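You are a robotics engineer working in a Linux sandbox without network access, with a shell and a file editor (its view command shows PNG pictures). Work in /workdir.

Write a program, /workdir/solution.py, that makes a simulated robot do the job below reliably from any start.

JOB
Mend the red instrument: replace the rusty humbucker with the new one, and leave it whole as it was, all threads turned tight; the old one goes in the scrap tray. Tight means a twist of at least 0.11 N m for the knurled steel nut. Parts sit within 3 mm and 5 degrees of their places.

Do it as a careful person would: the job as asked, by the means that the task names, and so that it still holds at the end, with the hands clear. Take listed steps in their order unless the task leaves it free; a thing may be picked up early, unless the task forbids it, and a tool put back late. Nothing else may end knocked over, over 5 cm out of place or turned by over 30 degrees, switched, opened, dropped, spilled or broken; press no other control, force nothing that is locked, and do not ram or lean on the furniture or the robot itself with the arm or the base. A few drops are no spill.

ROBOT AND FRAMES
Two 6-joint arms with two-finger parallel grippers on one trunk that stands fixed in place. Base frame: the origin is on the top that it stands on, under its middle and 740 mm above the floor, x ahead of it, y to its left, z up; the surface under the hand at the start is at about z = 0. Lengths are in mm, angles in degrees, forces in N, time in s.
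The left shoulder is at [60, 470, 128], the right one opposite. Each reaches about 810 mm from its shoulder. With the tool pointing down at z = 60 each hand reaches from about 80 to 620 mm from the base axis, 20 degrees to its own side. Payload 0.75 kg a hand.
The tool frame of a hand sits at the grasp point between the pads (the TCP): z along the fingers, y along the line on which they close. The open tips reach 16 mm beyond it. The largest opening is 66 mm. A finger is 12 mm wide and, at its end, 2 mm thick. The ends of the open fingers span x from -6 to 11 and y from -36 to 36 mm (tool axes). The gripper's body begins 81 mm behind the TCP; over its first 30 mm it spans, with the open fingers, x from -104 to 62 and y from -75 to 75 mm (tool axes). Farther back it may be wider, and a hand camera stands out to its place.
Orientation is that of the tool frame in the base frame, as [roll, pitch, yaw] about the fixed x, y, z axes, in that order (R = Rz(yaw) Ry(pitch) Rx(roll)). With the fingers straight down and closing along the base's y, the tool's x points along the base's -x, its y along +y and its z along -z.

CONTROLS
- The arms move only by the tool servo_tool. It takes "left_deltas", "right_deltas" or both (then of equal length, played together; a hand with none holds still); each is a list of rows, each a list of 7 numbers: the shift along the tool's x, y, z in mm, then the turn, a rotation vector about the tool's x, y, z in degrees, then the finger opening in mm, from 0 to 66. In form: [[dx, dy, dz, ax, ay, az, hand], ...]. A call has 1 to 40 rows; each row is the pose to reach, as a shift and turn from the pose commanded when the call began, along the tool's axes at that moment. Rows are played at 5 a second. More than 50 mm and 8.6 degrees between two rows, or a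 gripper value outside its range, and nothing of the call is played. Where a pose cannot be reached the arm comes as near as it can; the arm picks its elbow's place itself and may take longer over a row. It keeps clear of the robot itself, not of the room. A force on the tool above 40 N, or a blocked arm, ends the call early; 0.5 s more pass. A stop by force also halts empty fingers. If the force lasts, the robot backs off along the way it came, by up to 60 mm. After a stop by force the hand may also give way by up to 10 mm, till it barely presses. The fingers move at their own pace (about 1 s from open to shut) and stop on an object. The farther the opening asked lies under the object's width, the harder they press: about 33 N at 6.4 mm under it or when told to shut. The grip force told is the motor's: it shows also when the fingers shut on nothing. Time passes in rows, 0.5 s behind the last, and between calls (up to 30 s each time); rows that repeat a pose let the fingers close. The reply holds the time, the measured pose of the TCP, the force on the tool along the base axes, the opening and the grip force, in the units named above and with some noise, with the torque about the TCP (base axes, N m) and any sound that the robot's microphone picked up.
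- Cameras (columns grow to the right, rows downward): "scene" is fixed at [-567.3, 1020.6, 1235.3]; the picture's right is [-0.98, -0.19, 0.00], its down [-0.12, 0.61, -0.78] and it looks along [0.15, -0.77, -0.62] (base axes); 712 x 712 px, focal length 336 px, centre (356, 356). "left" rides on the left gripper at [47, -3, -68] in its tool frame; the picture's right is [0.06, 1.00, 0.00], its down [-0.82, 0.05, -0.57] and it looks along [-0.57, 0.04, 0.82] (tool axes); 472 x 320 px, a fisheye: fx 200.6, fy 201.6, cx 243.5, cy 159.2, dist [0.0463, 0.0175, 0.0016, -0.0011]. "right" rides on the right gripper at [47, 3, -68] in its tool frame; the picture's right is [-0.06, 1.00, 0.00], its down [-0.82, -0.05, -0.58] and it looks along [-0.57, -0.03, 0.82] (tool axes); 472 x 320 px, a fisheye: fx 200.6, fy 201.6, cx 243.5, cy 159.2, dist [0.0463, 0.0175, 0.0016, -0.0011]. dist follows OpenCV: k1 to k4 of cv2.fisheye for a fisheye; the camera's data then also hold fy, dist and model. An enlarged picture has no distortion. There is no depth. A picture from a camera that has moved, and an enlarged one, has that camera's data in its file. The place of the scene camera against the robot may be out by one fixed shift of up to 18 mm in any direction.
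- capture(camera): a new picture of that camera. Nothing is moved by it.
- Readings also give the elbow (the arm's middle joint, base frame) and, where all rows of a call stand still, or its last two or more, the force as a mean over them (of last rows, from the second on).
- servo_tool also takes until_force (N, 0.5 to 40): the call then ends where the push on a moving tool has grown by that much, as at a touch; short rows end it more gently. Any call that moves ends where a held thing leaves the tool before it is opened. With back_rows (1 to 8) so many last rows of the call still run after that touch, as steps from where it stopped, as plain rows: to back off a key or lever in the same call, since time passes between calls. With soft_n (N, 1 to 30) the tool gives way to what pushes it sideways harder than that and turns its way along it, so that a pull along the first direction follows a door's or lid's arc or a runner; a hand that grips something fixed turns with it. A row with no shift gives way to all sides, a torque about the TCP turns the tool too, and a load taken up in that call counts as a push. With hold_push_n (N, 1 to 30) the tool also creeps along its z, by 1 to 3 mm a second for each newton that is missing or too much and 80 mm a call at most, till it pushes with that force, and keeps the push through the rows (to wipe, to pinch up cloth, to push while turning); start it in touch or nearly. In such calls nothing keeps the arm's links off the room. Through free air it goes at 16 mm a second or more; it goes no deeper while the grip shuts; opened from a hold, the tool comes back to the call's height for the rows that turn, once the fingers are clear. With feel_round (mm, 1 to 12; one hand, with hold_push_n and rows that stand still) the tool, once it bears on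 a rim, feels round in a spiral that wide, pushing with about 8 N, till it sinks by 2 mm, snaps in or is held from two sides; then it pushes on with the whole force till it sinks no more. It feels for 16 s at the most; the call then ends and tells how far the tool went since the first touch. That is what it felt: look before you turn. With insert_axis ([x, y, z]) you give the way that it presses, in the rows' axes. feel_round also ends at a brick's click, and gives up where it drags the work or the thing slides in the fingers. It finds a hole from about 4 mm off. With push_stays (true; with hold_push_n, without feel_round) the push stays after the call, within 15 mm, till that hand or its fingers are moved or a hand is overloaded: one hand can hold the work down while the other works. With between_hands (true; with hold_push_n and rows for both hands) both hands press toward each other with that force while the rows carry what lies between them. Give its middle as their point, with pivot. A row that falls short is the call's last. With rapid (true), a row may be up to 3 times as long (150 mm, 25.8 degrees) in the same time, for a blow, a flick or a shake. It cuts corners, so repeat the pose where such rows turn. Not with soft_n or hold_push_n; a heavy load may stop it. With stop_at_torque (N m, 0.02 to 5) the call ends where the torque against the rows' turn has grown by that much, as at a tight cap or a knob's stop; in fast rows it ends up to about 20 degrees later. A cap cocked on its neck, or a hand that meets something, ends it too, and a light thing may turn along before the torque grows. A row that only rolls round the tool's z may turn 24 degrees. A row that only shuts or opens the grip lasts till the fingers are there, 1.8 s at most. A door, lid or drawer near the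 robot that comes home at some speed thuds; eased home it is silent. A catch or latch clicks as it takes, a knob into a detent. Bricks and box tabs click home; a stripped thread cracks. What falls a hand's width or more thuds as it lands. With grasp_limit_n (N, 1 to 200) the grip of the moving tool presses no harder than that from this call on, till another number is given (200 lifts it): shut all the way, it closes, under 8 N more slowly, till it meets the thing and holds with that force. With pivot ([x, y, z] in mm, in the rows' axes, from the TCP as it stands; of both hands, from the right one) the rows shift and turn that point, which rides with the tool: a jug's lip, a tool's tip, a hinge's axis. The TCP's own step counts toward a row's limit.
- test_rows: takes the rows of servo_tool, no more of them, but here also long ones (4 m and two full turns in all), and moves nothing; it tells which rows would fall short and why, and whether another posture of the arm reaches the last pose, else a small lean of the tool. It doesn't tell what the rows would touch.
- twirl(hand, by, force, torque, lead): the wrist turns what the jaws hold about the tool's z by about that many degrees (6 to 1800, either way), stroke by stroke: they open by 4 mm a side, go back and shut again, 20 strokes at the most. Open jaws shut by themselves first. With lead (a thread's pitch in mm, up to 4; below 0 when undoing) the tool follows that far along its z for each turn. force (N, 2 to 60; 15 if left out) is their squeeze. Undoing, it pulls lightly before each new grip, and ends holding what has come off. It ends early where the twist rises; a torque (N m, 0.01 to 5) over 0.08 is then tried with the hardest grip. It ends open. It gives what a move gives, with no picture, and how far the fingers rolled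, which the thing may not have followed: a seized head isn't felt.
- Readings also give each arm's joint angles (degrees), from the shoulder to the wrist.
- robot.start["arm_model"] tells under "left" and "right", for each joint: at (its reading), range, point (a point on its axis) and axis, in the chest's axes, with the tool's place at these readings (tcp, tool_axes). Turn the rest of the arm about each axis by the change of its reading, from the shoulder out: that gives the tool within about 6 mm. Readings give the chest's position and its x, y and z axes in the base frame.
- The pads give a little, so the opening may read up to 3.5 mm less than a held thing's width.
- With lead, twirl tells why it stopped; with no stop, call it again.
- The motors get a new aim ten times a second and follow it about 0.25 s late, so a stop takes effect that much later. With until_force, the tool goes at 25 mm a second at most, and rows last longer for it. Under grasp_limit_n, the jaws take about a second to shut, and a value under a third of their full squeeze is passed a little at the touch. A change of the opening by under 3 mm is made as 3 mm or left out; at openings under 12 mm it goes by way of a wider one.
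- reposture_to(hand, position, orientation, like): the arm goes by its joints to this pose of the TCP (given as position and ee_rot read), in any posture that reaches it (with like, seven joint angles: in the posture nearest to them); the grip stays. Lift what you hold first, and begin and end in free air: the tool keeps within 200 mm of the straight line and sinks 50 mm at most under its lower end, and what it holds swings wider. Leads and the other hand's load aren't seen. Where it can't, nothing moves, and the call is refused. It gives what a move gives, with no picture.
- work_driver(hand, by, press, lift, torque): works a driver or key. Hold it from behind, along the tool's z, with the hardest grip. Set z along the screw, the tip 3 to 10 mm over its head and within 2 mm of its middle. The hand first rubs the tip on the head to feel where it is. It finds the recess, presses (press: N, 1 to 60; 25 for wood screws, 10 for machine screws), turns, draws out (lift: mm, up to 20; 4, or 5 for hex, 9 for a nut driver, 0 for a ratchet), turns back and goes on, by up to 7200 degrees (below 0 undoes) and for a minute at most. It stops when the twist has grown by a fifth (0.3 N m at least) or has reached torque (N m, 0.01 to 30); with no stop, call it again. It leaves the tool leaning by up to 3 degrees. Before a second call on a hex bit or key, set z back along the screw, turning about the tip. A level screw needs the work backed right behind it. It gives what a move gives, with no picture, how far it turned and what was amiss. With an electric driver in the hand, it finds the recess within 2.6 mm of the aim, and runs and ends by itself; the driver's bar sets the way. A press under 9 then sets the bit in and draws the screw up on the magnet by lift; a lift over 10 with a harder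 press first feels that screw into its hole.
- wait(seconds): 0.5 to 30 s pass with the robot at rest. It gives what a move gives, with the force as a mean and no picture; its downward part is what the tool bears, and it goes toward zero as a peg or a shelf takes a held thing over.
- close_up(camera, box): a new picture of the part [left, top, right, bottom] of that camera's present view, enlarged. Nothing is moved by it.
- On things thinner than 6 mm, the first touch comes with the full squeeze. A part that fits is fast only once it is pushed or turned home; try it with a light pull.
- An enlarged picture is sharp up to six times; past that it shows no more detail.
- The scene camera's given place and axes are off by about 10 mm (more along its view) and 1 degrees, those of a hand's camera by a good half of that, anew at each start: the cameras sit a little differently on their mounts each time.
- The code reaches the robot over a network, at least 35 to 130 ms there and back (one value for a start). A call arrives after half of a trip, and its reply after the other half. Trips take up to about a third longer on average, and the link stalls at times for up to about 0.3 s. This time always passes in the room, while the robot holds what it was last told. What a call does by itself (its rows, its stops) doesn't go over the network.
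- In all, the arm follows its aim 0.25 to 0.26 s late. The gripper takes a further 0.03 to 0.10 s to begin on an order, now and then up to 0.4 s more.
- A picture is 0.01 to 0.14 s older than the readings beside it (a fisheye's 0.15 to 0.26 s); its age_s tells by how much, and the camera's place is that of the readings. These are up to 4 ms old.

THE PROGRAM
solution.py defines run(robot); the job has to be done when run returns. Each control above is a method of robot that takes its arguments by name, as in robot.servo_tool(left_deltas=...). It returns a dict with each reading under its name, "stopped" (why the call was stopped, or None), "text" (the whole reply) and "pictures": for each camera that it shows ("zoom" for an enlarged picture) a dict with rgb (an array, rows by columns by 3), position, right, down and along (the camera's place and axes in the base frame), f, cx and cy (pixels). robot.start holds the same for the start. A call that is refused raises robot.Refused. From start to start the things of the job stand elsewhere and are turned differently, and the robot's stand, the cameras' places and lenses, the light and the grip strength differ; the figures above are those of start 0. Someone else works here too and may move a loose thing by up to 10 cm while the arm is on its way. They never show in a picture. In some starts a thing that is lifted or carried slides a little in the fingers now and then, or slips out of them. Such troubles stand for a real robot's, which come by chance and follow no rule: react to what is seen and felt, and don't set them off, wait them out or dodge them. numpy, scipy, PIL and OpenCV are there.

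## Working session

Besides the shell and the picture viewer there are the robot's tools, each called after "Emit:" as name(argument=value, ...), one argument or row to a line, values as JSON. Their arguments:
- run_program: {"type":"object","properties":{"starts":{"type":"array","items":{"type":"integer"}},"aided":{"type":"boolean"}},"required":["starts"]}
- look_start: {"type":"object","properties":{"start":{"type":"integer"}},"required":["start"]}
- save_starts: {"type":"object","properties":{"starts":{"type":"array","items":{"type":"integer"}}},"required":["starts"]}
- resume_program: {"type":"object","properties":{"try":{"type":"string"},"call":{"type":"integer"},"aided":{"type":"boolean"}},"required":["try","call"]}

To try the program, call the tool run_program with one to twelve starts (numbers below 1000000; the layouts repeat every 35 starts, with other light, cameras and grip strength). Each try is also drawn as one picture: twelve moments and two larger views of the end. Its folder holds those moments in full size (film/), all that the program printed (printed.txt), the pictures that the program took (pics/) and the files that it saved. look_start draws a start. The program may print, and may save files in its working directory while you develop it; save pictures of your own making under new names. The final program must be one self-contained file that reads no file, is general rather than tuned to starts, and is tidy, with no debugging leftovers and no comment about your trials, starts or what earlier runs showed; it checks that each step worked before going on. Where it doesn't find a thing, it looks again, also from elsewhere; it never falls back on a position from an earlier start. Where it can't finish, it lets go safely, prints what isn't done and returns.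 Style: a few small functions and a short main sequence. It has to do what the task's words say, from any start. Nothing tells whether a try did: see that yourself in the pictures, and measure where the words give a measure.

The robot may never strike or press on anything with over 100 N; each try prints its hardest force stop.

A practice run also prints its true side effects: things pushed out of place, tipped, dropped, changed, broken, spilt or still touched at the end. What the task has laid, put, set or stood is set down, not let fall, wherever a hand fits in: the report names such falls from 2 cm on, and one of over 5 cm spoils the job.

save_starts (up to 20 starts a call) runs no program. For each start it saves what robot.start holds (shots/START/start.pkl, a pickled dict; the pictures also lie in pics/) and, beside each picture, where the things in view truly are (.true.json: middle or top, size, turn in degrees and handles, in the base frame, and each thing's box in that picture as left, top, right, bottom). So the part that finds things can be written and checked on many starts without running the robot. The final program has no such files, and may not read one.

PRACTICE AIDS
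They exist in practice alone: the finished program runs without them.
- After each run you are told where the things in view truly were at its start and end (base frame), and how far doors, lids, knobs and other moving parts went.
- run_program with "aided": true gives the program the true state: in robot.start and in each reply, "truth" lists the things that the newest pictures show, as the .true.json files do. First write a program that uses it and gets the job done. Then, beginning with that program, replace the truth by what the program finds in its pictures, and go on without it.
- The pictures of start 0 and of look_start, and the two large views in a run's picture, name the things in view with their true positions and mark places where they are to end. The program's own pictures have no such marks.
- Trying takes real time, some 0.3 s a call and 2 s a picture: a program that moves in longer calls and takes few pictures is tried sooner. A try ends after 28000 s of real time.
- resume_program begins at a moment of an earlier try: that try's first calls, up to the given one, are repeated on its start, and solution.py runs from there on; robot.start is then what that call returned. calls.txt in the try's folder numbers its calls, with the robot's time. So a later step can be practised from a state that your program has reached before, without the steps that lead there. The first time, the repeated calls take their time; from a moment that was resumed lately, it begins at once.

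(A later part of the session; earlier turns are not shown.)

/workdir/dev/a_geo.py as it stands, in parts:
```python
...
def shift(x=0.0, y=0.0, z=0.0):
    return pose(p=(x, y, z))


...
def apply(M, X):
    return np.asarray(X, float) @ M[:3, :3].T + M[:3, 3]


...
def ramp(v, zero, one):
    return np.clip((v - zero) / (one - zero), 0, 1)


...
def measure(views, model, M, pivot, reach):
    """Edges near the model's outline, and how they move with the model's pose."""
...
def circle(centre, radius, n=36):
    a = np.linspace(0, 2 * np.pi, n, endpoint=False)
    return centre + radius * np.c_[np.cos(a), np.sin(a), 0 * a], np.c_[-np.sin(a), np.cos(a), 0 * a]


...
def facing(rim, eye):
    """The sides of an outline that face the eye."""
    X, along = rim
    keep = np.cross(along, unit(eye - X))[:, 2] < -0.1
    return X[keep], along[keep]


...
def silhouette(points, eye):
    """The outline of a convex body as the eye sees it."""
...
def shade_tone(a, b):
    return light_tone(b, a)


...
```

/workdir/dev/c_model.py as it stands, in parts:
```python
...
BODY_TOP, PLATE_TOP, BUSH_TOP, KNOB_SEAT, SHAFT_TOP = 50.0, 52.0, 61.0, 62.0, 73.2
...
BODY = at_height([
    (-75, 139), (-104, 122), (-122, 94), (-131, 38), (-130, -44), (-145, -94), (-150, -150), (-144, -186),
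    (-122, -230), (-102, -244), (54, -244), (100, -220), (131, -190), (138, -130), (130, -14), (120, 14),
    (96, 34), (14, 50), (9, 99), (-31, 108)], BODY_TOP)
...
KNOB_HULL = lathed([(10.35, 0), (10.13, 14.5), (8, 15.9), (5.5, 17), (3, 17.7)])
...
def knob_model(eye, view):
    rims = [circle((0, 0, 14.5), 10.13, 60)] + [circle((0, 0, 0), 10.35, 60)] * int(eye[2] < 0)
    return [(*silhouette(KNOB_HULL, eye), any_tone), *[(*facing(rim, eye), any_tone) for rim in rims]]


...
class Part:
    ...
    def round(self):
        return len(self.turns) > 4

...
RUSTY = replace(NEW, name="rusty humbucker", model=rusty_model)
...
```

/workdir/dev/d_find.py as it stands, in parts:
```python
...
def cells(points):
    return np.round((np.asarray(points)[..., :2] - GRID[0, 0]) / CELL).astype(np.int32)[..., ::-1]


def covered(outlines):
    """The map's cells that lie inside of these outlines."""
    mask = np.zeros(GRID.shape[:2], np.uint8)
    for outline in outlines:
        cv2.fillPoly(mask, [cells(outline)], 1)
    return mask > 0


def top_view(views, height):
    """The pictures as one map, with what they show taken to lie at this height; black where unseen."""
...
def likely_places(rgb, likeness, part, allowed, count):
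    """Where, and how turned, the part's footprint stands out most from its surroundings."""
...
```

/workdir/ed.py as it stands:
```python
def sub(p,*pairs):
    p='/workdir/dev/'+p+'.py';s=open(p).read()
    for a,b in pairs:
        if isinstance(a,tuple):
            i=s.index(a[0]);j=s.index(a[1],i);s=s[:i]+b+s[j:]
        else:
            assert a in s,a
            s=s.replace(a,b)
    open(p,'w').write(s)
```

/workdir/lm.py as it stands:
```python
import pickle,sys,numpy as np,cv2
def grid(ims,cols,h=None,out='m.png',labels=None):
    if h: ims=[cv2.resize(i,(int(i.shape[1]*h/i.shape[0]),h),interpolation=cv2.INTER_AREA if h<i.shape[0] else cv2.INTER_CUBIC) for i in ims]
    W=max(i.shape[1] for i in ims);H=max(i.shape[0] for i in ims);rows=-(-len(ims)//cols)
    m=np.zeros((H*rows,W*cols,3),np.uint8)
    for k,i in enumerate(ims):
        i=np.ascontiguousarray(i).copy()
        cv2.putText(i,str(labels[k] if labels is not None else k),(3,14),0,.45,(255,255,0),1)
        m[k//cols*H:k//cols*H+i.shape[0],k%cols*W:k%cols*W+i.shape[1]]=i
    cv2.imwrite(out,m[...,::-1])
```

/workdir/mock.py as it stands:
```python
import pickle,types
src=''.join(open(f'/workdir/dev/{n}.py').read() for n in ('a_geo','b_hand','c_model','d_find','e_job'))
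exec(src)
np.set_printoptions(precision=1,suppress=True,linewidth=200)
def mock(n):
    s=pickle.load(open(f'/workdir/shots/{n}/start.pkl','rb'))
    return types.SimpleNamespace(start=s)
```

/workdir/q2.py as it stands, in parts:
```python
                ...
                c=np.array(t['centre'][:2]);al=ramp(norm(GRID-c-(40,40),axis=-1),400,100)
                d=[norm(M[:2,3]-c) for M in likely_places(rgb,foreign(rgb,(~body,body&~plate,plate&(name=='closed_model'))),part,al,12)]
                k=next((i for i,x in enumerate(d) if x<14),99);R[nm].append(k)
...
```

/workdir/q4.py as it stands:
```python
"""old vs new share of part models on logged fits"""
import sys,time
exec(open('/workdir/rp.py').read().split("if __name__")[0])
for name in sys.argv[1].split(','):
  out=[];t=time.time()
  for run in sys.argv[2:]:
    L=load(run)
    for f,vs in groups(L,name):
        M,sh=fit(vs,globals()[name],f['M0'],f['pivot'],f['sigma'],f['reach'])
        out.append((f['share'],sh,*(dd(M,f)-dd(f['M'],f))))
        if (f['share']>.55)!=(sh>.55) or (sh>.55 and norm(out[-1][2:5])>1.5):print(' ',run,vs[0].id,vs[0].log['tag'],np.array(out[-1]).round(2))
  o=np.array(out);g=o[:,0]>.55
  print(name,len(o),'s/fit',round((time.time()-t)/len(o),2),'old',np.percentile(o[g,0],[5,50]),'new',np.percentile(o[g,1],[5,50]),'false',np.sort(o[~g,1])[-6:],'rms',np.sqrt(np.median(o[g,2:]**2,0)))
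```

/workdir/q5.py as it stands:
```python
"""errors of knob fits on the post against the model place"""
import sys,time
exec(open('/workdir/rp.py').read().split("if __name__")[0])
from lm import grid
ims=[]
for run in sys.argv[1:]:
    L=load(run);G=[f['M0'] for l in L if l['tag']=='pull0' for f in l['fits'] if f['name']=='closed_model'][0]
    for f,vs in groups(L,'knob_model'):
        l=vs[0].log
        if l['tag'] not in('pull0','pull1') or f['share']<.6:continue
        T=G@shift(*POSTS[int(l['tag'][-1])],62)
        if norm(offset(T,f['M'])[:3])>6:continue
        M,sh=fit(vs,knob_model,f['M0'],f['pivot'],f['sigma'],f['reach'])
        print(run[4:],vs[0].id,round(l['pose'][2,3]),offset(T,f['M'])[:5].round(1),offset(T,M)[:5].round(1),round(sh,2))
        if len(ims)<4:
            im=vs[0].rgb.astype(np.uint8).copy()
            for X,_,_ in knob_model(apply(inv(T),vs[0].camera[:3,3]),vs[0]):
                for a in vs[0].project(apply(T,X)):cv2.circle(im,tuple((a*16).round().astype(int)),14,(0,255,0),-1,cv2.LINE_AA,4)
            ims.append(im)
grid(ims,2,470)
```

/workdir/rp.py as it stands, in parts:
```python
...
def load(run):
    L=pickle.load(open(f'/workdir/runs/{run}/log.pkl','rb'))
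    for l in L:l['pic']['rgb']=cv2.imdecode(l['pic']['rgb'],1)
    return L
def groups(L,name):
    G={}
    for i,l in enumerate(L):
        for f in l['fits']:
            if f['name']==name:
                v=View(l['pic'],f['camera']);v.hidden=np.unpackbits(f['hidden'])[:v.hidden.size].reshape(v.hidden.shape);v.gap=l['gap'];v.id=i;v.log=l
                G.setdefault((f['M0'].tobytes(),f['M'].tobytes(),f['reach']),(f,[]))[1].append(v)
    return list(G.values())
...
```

View /workdir/m.png

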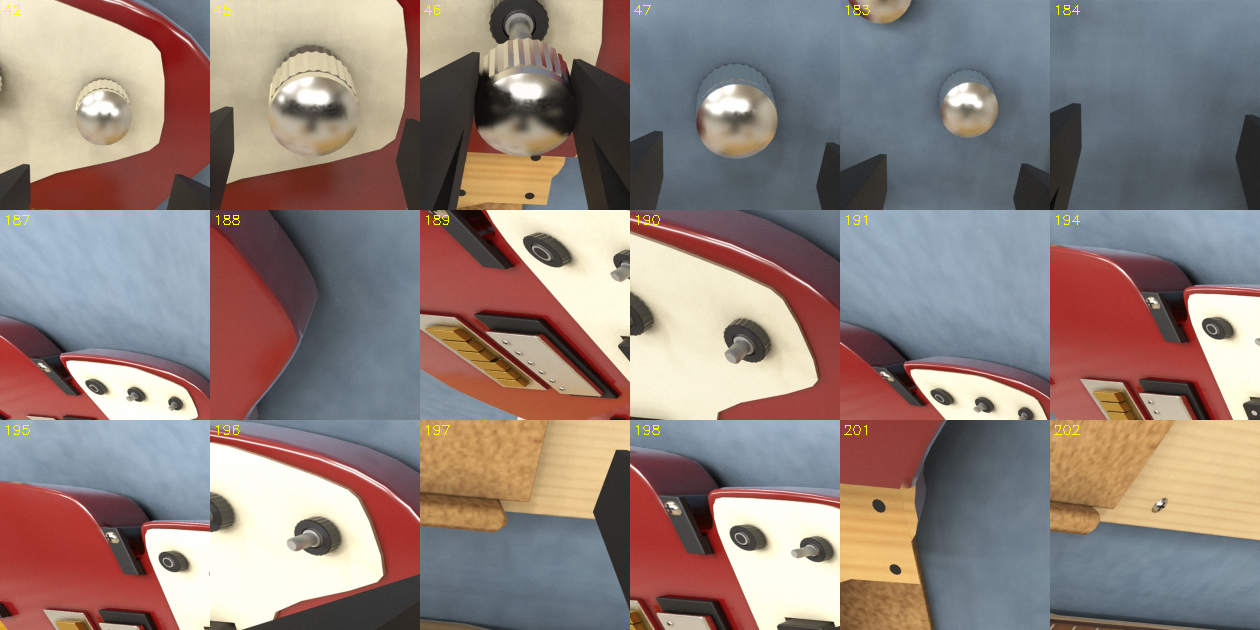

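```bash
cd /workdir && python3 - <<'E'
from ed import sub
sub('c_model',(('def knob_model','def tray_model'),'''def knob_model(eye, view):
    X, along = silhouette(KNOB_HULL, eye)
    foot = X[:, 2] < 1
    rims = [circle((0, 0, 14.5), 10.13, 60)] + [circle((0, 0, 0), 10.35, 60)] * int(eye[2] < 0)
    return [(X[foot], along[foot], bright_tone), (X[~foot], along[~foot], any_tone),
            *[(*facing(rim, eye), any_tone) for rim in rims]]


'''))
sub('a_geo',('def any_tone','''def bright_tone(a, b):
    return 1 - 0.75 * shade_tone(a, b)


def any_tone'''))
E
python3 q5.py 043_start{1,3,27}; python3 q4.py knob_model,new_model,rusty_model 043_start{0,1,3,8,27,31} | tail -20
```

```text
start1 25 140 [ 0.3 -0.1  0.1 -0.1 -0.5] [ 0.2 -0.1  0.2  0.2 -0.5] 0.91
start1 28 108 [ 0.1 -0.5  1.2  0.4 -0.2] [-0.4 -0.4  3.1  0.2 -3.9] 0.87
start1 35 141 [ 0.3 -0.  -0.1  0.3 -0.6] [ 0.3 -0.   0.   0.2 -0.4] 0.91
start1 38 108 [ 0.2 -0.1 -0.   0.1 -0.1] [-0.2 -0.   1.8 -0.1 -3.9] 0.89
start3 29 144 [ 0.4  0.  -0.4  0.2 -0.8] [ 0.3 -0.1 -0.3 -0.2 -0.7] 0.89
start3 32 103 [ 0.4 -0.1 -0.2  0.5 -0.6] [-0.1 -0.2  1.5 -0.1 -4.6] 0.89
start3 39 147 [ 0.   0.4 -0.6  0.2 -0.4] [-0.5  0.4  1.7  0.  -3. ] 0.93
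start3 42 103 [ 0.4 -0.1 -0.3  0.7 -0.4] [-0.1 -0.2  1.3  0.3 -4.4] 0.92
start27 20 142 [ 0.2  0.1  0.6  0.3 -0.6] [ 0.1  0.1  0.9  0.3 -0.5] 0.97
start27 23 104 [-0.  -0.2  1.2  0.8 -0.5] [-0.2 -0.4  1.4  0.1 -0.2] 0.82
start27 30 143 [-0.   0.3  0.1  0.5 -0.4] [-0.1  0.3  0.3  0.6 -0.3] 0.97
start27 33 104 [ 0.2 -0.   0.4  0.8 -0.4] [-0.3 -0.2  2.3  0.3 -3.9] 0.93
  043_start0 42 pull0 [ 0.97  0.99 -0.9  -0.16  2.18  0.43 -2.6  -0.  ]
  043_start0 217 knob0 [ 0.51  0.56 -0.19  0.86  0.36  0.68  0.83 -0.  ]
  043_start1 28 pull0 [ 0.91  0.87 -1.09  0.15  1.87 -0.25 -3.72 -0.  ]
  043_start1 38 pull1 [ 0.9   0.89 -1.    0.13  1.78 -0.18 -3.76 -0.  ]
  043_start3 32 pull0 [ 0.87  0.89 -1.11 -0.    1.65 -0.55 -3.96 -0.  ]
  043_start3 39 pull1 [ 0.96  0.93 -0.91  0.02  2.28 -0.19 -2.62  0.  ]
  043_start3 42 pull1 [ 0.9   0.92 -1.12 -0.03  1.64 -0.33 -3.98 -0.  ]
  043_start27 33 pull1 [ 0.9   0.93 -1.   -0.07  1.87 -0.52 -3.42 -0.  ]
  043_start31 37 pull1 [ 0.96  0.97 -1.01  0.01  2.35 -0.02 -2.94  0.  ]
  043_start31 45 pull1 [ 0.4   0.63 16.17  2.35  1.28  4.17 -1.04 -0.  ]
  043_start31 54 pull1 [ 0.55  0.57  0.22 -0.48 -0.34  0.06 -0.27 -0.  ]
  043_start31 60 pull1 [ 0.55  0.5  -1.43 -0.84 -0.87 -2.38 -2.28  0.  ]
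knob_model 100 s/fit 0.06 old [0.84 0.93] new [0.81 0.89] false [0.51 0.52 0.54 0.56 0.57 0.63] rms [0.11 0.03 0.25 0.25 0.28 0.  ]
new_model 91 s/fit 0.06 old [0.87 0.95] new [0.87 0.95] false [0.28 0.29 0.3  0.31 0.32 0.32] rms [0. 0. 0. 0. 0. 0.]
rusty_model 45 s/fit 0.1 old [0.91 0.94] new [0.91 0.94] false [0.3  0.31 0.31 0.34 0.34 0.38] rms [0. 0. 0. 0. 0. 0.]
```

```bash
cd /workdir && sed -i 's/apply(inv(T),vs/apply(inv(M),vs/; s/vs\[0\].project(apply(T,X))/vs[0].project(apply(M,X))/; s/if len(ims)<4:/if len(ims)<2 and l["pose"][2,3]<120:/; s/grid(ims,2,470)/grid([i[80:400,110:400] for i in ims],2,640)/' q5.py && rm -f m.png && python3 q5.py 043_start1 >/dev/null; grep -A8 '^def arc' runs/043_start0/solution.py
```

```text
def arc(centre, radius, eye, side, n=48):
    """The part of a circle on the eye's side (1) or on the far side (-1)."""
    X, along = circle(centre, radius, n)
    keep = side * np.cross(unit(eye - X), along)[:, 2] > 0.05
    return X[keep], along[keep]


def box(x, y, z):
    return np.array([(a, b, c) for a in x for b in y for c in z], float)
```

View /workdir/m.png

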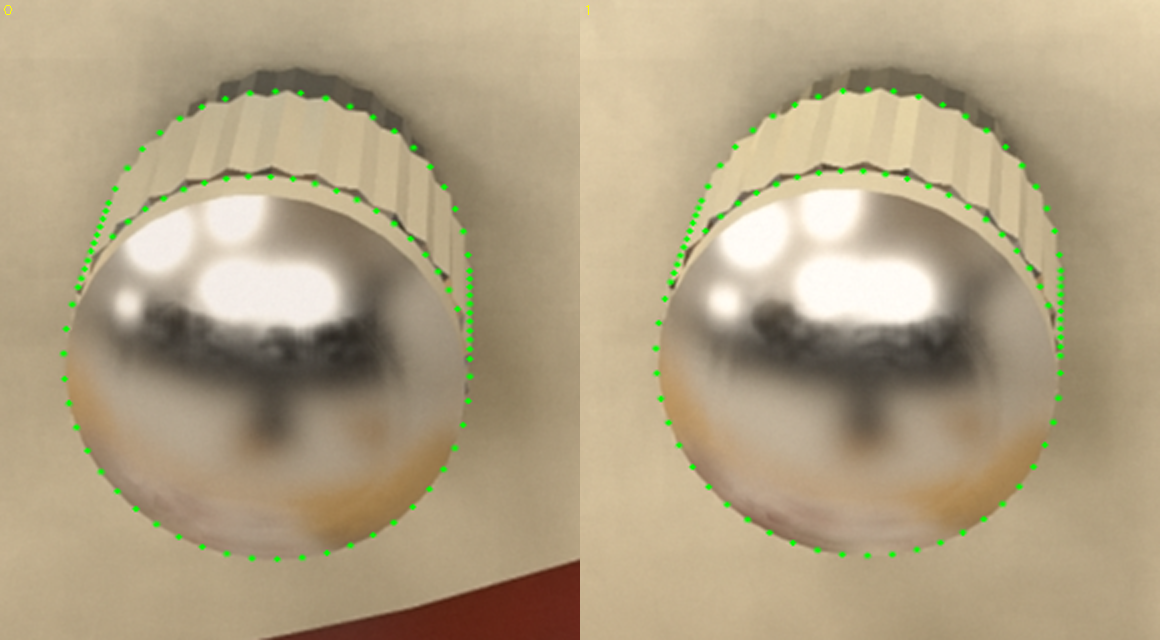

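```bash
cd /workdir && python3 - <<'E'
exec(open('/workdir/rp.py').read().split("if __name__")[0])
R={}
for run in ('043_start1','043_start3','043_start27'):
  L=load(run)
  for f,vs in groups(L,'knob_model'):
    if f['share']<.8:continue
    for z in np.arange(11,15.6,.3):
        m=lambda e,v:[(*facing(circle((0,0,z),10.3,60),e),any_tone)]
        J,pl,w=measure(vs,m,f['M'],f['M'][:3,3],2)
        R.setdefault(round(z,1),[]).append((w*np.exp(-pl**2/2)).max(1).mean())
print({float(k):round(float(np.mean(v)),2) for k,v in R.items()})
E
```

```text
{11.0: 0.58, 11.3: 0.54, 11.6: 0.5, 11.9: 0.58, 12.2: 0.66, 12.5: 0.67, 12.8: 0.53, 13.1: 0.41, 13.4: 0.32, 13.7: 0.23, 14.0: 0.16, 14.3: 0.18, 14.6: 0.42, 14.9: 0.77, 15.2: 0.72, 15.5: 0.51}
```

```bash
cd /workdir && python3 - <<'E'
from ed import sub
sub('c_model',(('def knob_model','def tray_model'),'''def knob_model(eye, view):
    rims = [(10.13, 14.5), (10.3, 12.4)] + [(10.35, 0)] * int(eye[2] < 0)
    return [(*silhouette(KNOB_HULL, eye), any_tone),
            *[(*facing(circle((0, 0, z), radius, 60), eye), any_tone) for radius, z in rims]]


'''))
sub('a_geo',(('def bright_tone','def any_tone'),''))
E
python3 q5.py 043_start{1,3,27}; python3 q4.py knob_model 043_start{0,1,3,8,27,31} | tail -20
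```

```text
start1 25 140 [ 0.3 -0.1  0.1 -0.1 -0.5] [ 0.3 -0.1  0.   0.1 -0.4] 0.89
start1 28 108 [ 0.1 -0.5  1.2  0.4 -0.2] [ 0.2 -0.5  1.1  0.2 -0.4] 0.89
start1 35 141 [ 0.3 -0.  -0.1  0.3 -0.6] [ 0.3 -0.1 -0.1  0.2 -0.3] 0.92
start1 38 108 [ 0.2 -0.1 -0.   0.1 -0.1] [ 0.3 -0.2 -0.1 -0.2 -0.5] 0.88
start3 29 144 [ 0.4  0.  -0.4  0.2 -0.8] [ 0.4 -0.1 -0.4 -0.2 -0.6] 0.9
start3 32 103 [ 0.4 -0.1 -0.2  0.5 -0.6] [ 0.3 -0.  -0.   0.5 -0.7] 0.8
start3 39 147 [ 0.   0.4 -0.6  0.2 -0.4] [ 0.1  0.5 -0.7  0.8 -0.2] 0.88
start3 42 103 [ 0.4 -0.1 -0.3  0.7 -0.4] [ 0.3 -0.3 -0.2 -0.  -0.3] 0.82
start27 20 142 [ 0.2  0.1  0.6  0.3 -0.6] [ 0.1  0.1  0.7  0.2 -0.3] 0.97
start27 23 104 [-0.  -0.2  1.2  0.8 -0.5] [-0.  -0.4  1.2  0.  -0.5] 0.86
start27 30 143 [-0.   0.3  0.1  0.5 -0.4] [-0.1  0.3  0.1  0.5 -0.2] 0.97
start27 33 104 [ 0.2 -0.   0.4  0.8 -0.4] [ 0.  -0.3  0.6 -0.2 -0.2] 0.86
  043_start31 45 pull1 [ 0.4   0.61 16.62  1.49  0.37  3.51  0.49 -0.  ]
  043_start31 57 pull1 [ 0.44  0.61  4.04  0.45  1.75 -3.68 -3.97 -0.  ]
  043_start31 60 pull1 [ 0.55  0.48 -2.69  3.75  2.1  -1.49 -4.53 -0.  ]
knob_model 100 s/fit 0.06 old [0.84 0.93] new [0.79 0.87] false [0.53 0.53 0.53 0.55 0.61 0.61] rms [0.07 0.03 0.14 0.25 0.22 0.  ]
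```

```bash
cd /workdir && python3 - <<'E'
from ed import sub
sub('d_find',(('def foreign','def likely_places'),'''def oddness(rgb, half):
    """How much each colour of a map differs from the usual one round it, unless it is the body's red."""
    seen = rgb.any(-1, keepdims=True)
    usual = cv2.medianBlur(np.where(seen, rgb, np.median(rgb[seen[..., 0]], 0)).astype(np.uint8), 2 * half + 1)
    red = ramp(rgb[..., 0] / (rgb[..., 1:].max(-1) + 8), 1.7, 2.1)
    return ramp(norm(np.log((rgb + 20) / (usual + 20.0)), axis=-1), 0.1, 0.8) * (1 - red)


'''),('def likely_places(rgb, likeness, part,','def likely_places(rgb, part,'),
('likeness = likeness.astype(np.float32) * seen','likeness = (part.likeness(rgb) if part.likeness else oddness(rgb, half)).astype(np.float32) * seen'))
E
sed -i "s/likely_places(rgb,foreign(rgb,(~body,body&~plate,plate&(name=='closed_model'))),part,al,12)/likely_places(rgb,part,al,12)/" q2.py
python3 q2.py 043_start{0,1,3,8,27,31} | tail -40
```

```text
043_start3 84 rusty humbucker [364.0, -362.0, 18.0] 0 99 40
043_start27 73 dome knob [230.0, 130.0, 9.0] 0 7 10
043_start27 80 dome knob [230.0, 130.0, 9.0] 0 99 46
043_start27 87 rusty humbucker [366.0, -14.0, 56.0] 27 7 10
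043_start27 94 dome knob [230.0, 130.0, 9.0] 0 99 46
043_start27 108 rusty humbucker [366.0, -14.0, 56.0] 27 99 16
043_start31 55 dome knob [269.0, -32.0, 79.0] 23 99 52
new humbucker (array([0, 1, 2, 4, 5]), array([15,  2,  3,  1,  2]))
new humbucker err (array([ 1,  2,  3,  4,  5,  6,  8,  9, 10]), array([3, 1, 1, 3, 3, 2, 7, 1, 2]))
dome knob (array([ 0,  1,  2,  3,  4,  5,  7, 99]), array([ 3,  9, 11, 22, 16,  2,  1,  3]))
dome knob err (array([ 1,  2,  3,  4,  5,  6,  9, 10, 11]), array([ 2, 12, 12, 21, 12,  1,  1,  1,  1]))
knurled steel nut (array([0, 1, 2, 5]), array([24,  7,  4,  1]))
knurled steel nut err (array([ 1,  2,  3,  4, 10]), array([14,  5, 11,  5,  1]))
rusty humbucker (array([ 4,  5,  7, 99]), array([1, 1, 1, 2]))
rusty humbucker err (array([13]), array([2]))
```

```bash
cd /workdir && cat > q3.py <<'E'
exec(open('/workdir/rp.py').read().split("if __name__")[0])
from lm import grid
def rusty(c):
    r, g, b = np.moveaxis(cv2.blur(c,(3,3)) + 1, -1, 0)
    return ramp(r / g, 1.1, 1.25) * ramp(r / g, 2.2, 1.8) * ramp(g / b, 1.05, 1.15) * ramp(g, 125, 100)
ims=[]
for run,i,part,c in (('043_start27',73,RUSTY,(366,-14)),('043_start27',80,RUSTY,(366,-14)),('043_start27',108,RUSTY,(366,-14)),('043_start3',84,RUSTY,(364,-362)),('043_start1',15,RUSTY,(366,-14))):
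    L=load(run);gy=-62.6 if run.endswith('31') else -12.6
    f,vs=[g for n in ('closed_model','open_model') for g in groups(L,n) if g[1][0].id==i][0]
    G=f['M0'];T=shift(365.4,gy,0)@inv(G)
    for v in vs:v.camera=T@((G@inv(f['M'])) if f['share']>.68 else np.eye(4))@v.camera
    body=covered([apply(T@G,BODY)]);rgb=top_view(vs,body*BODY_TOP+0.8*part.top)
    o=rusty(rgb)*rgb.any(-1)
    r,k=cells(np.array(c))[::-1];sl=np.s_[r-55:r+55,k-55:k+55]
    ims.append(np.vstack([rgb[sl],np.dstack([o[sl]*255]*3)]).astype(np.uint8));print(run,i,f['share'],np.median(rgb[r-6:r+6,k-6:k+6],(0,1)))
grid(ims,5,500)
E
rm -f m.png; python3 q3.py
```

```text
043_start27 73 0.8982597054886211 [80.62 65.29 53.42]
043_start27 80 0.8874773139745916 [75.74 57.95 46.1 ]
043_start27 108 0.8817391304347826 [97.22 78.29 65.4 ]
043_start3 84 0.8959276018099548 [106.36  81.73  62.47]
043_start1 15 0.9653179190751445 [0. 0. 0.]
```

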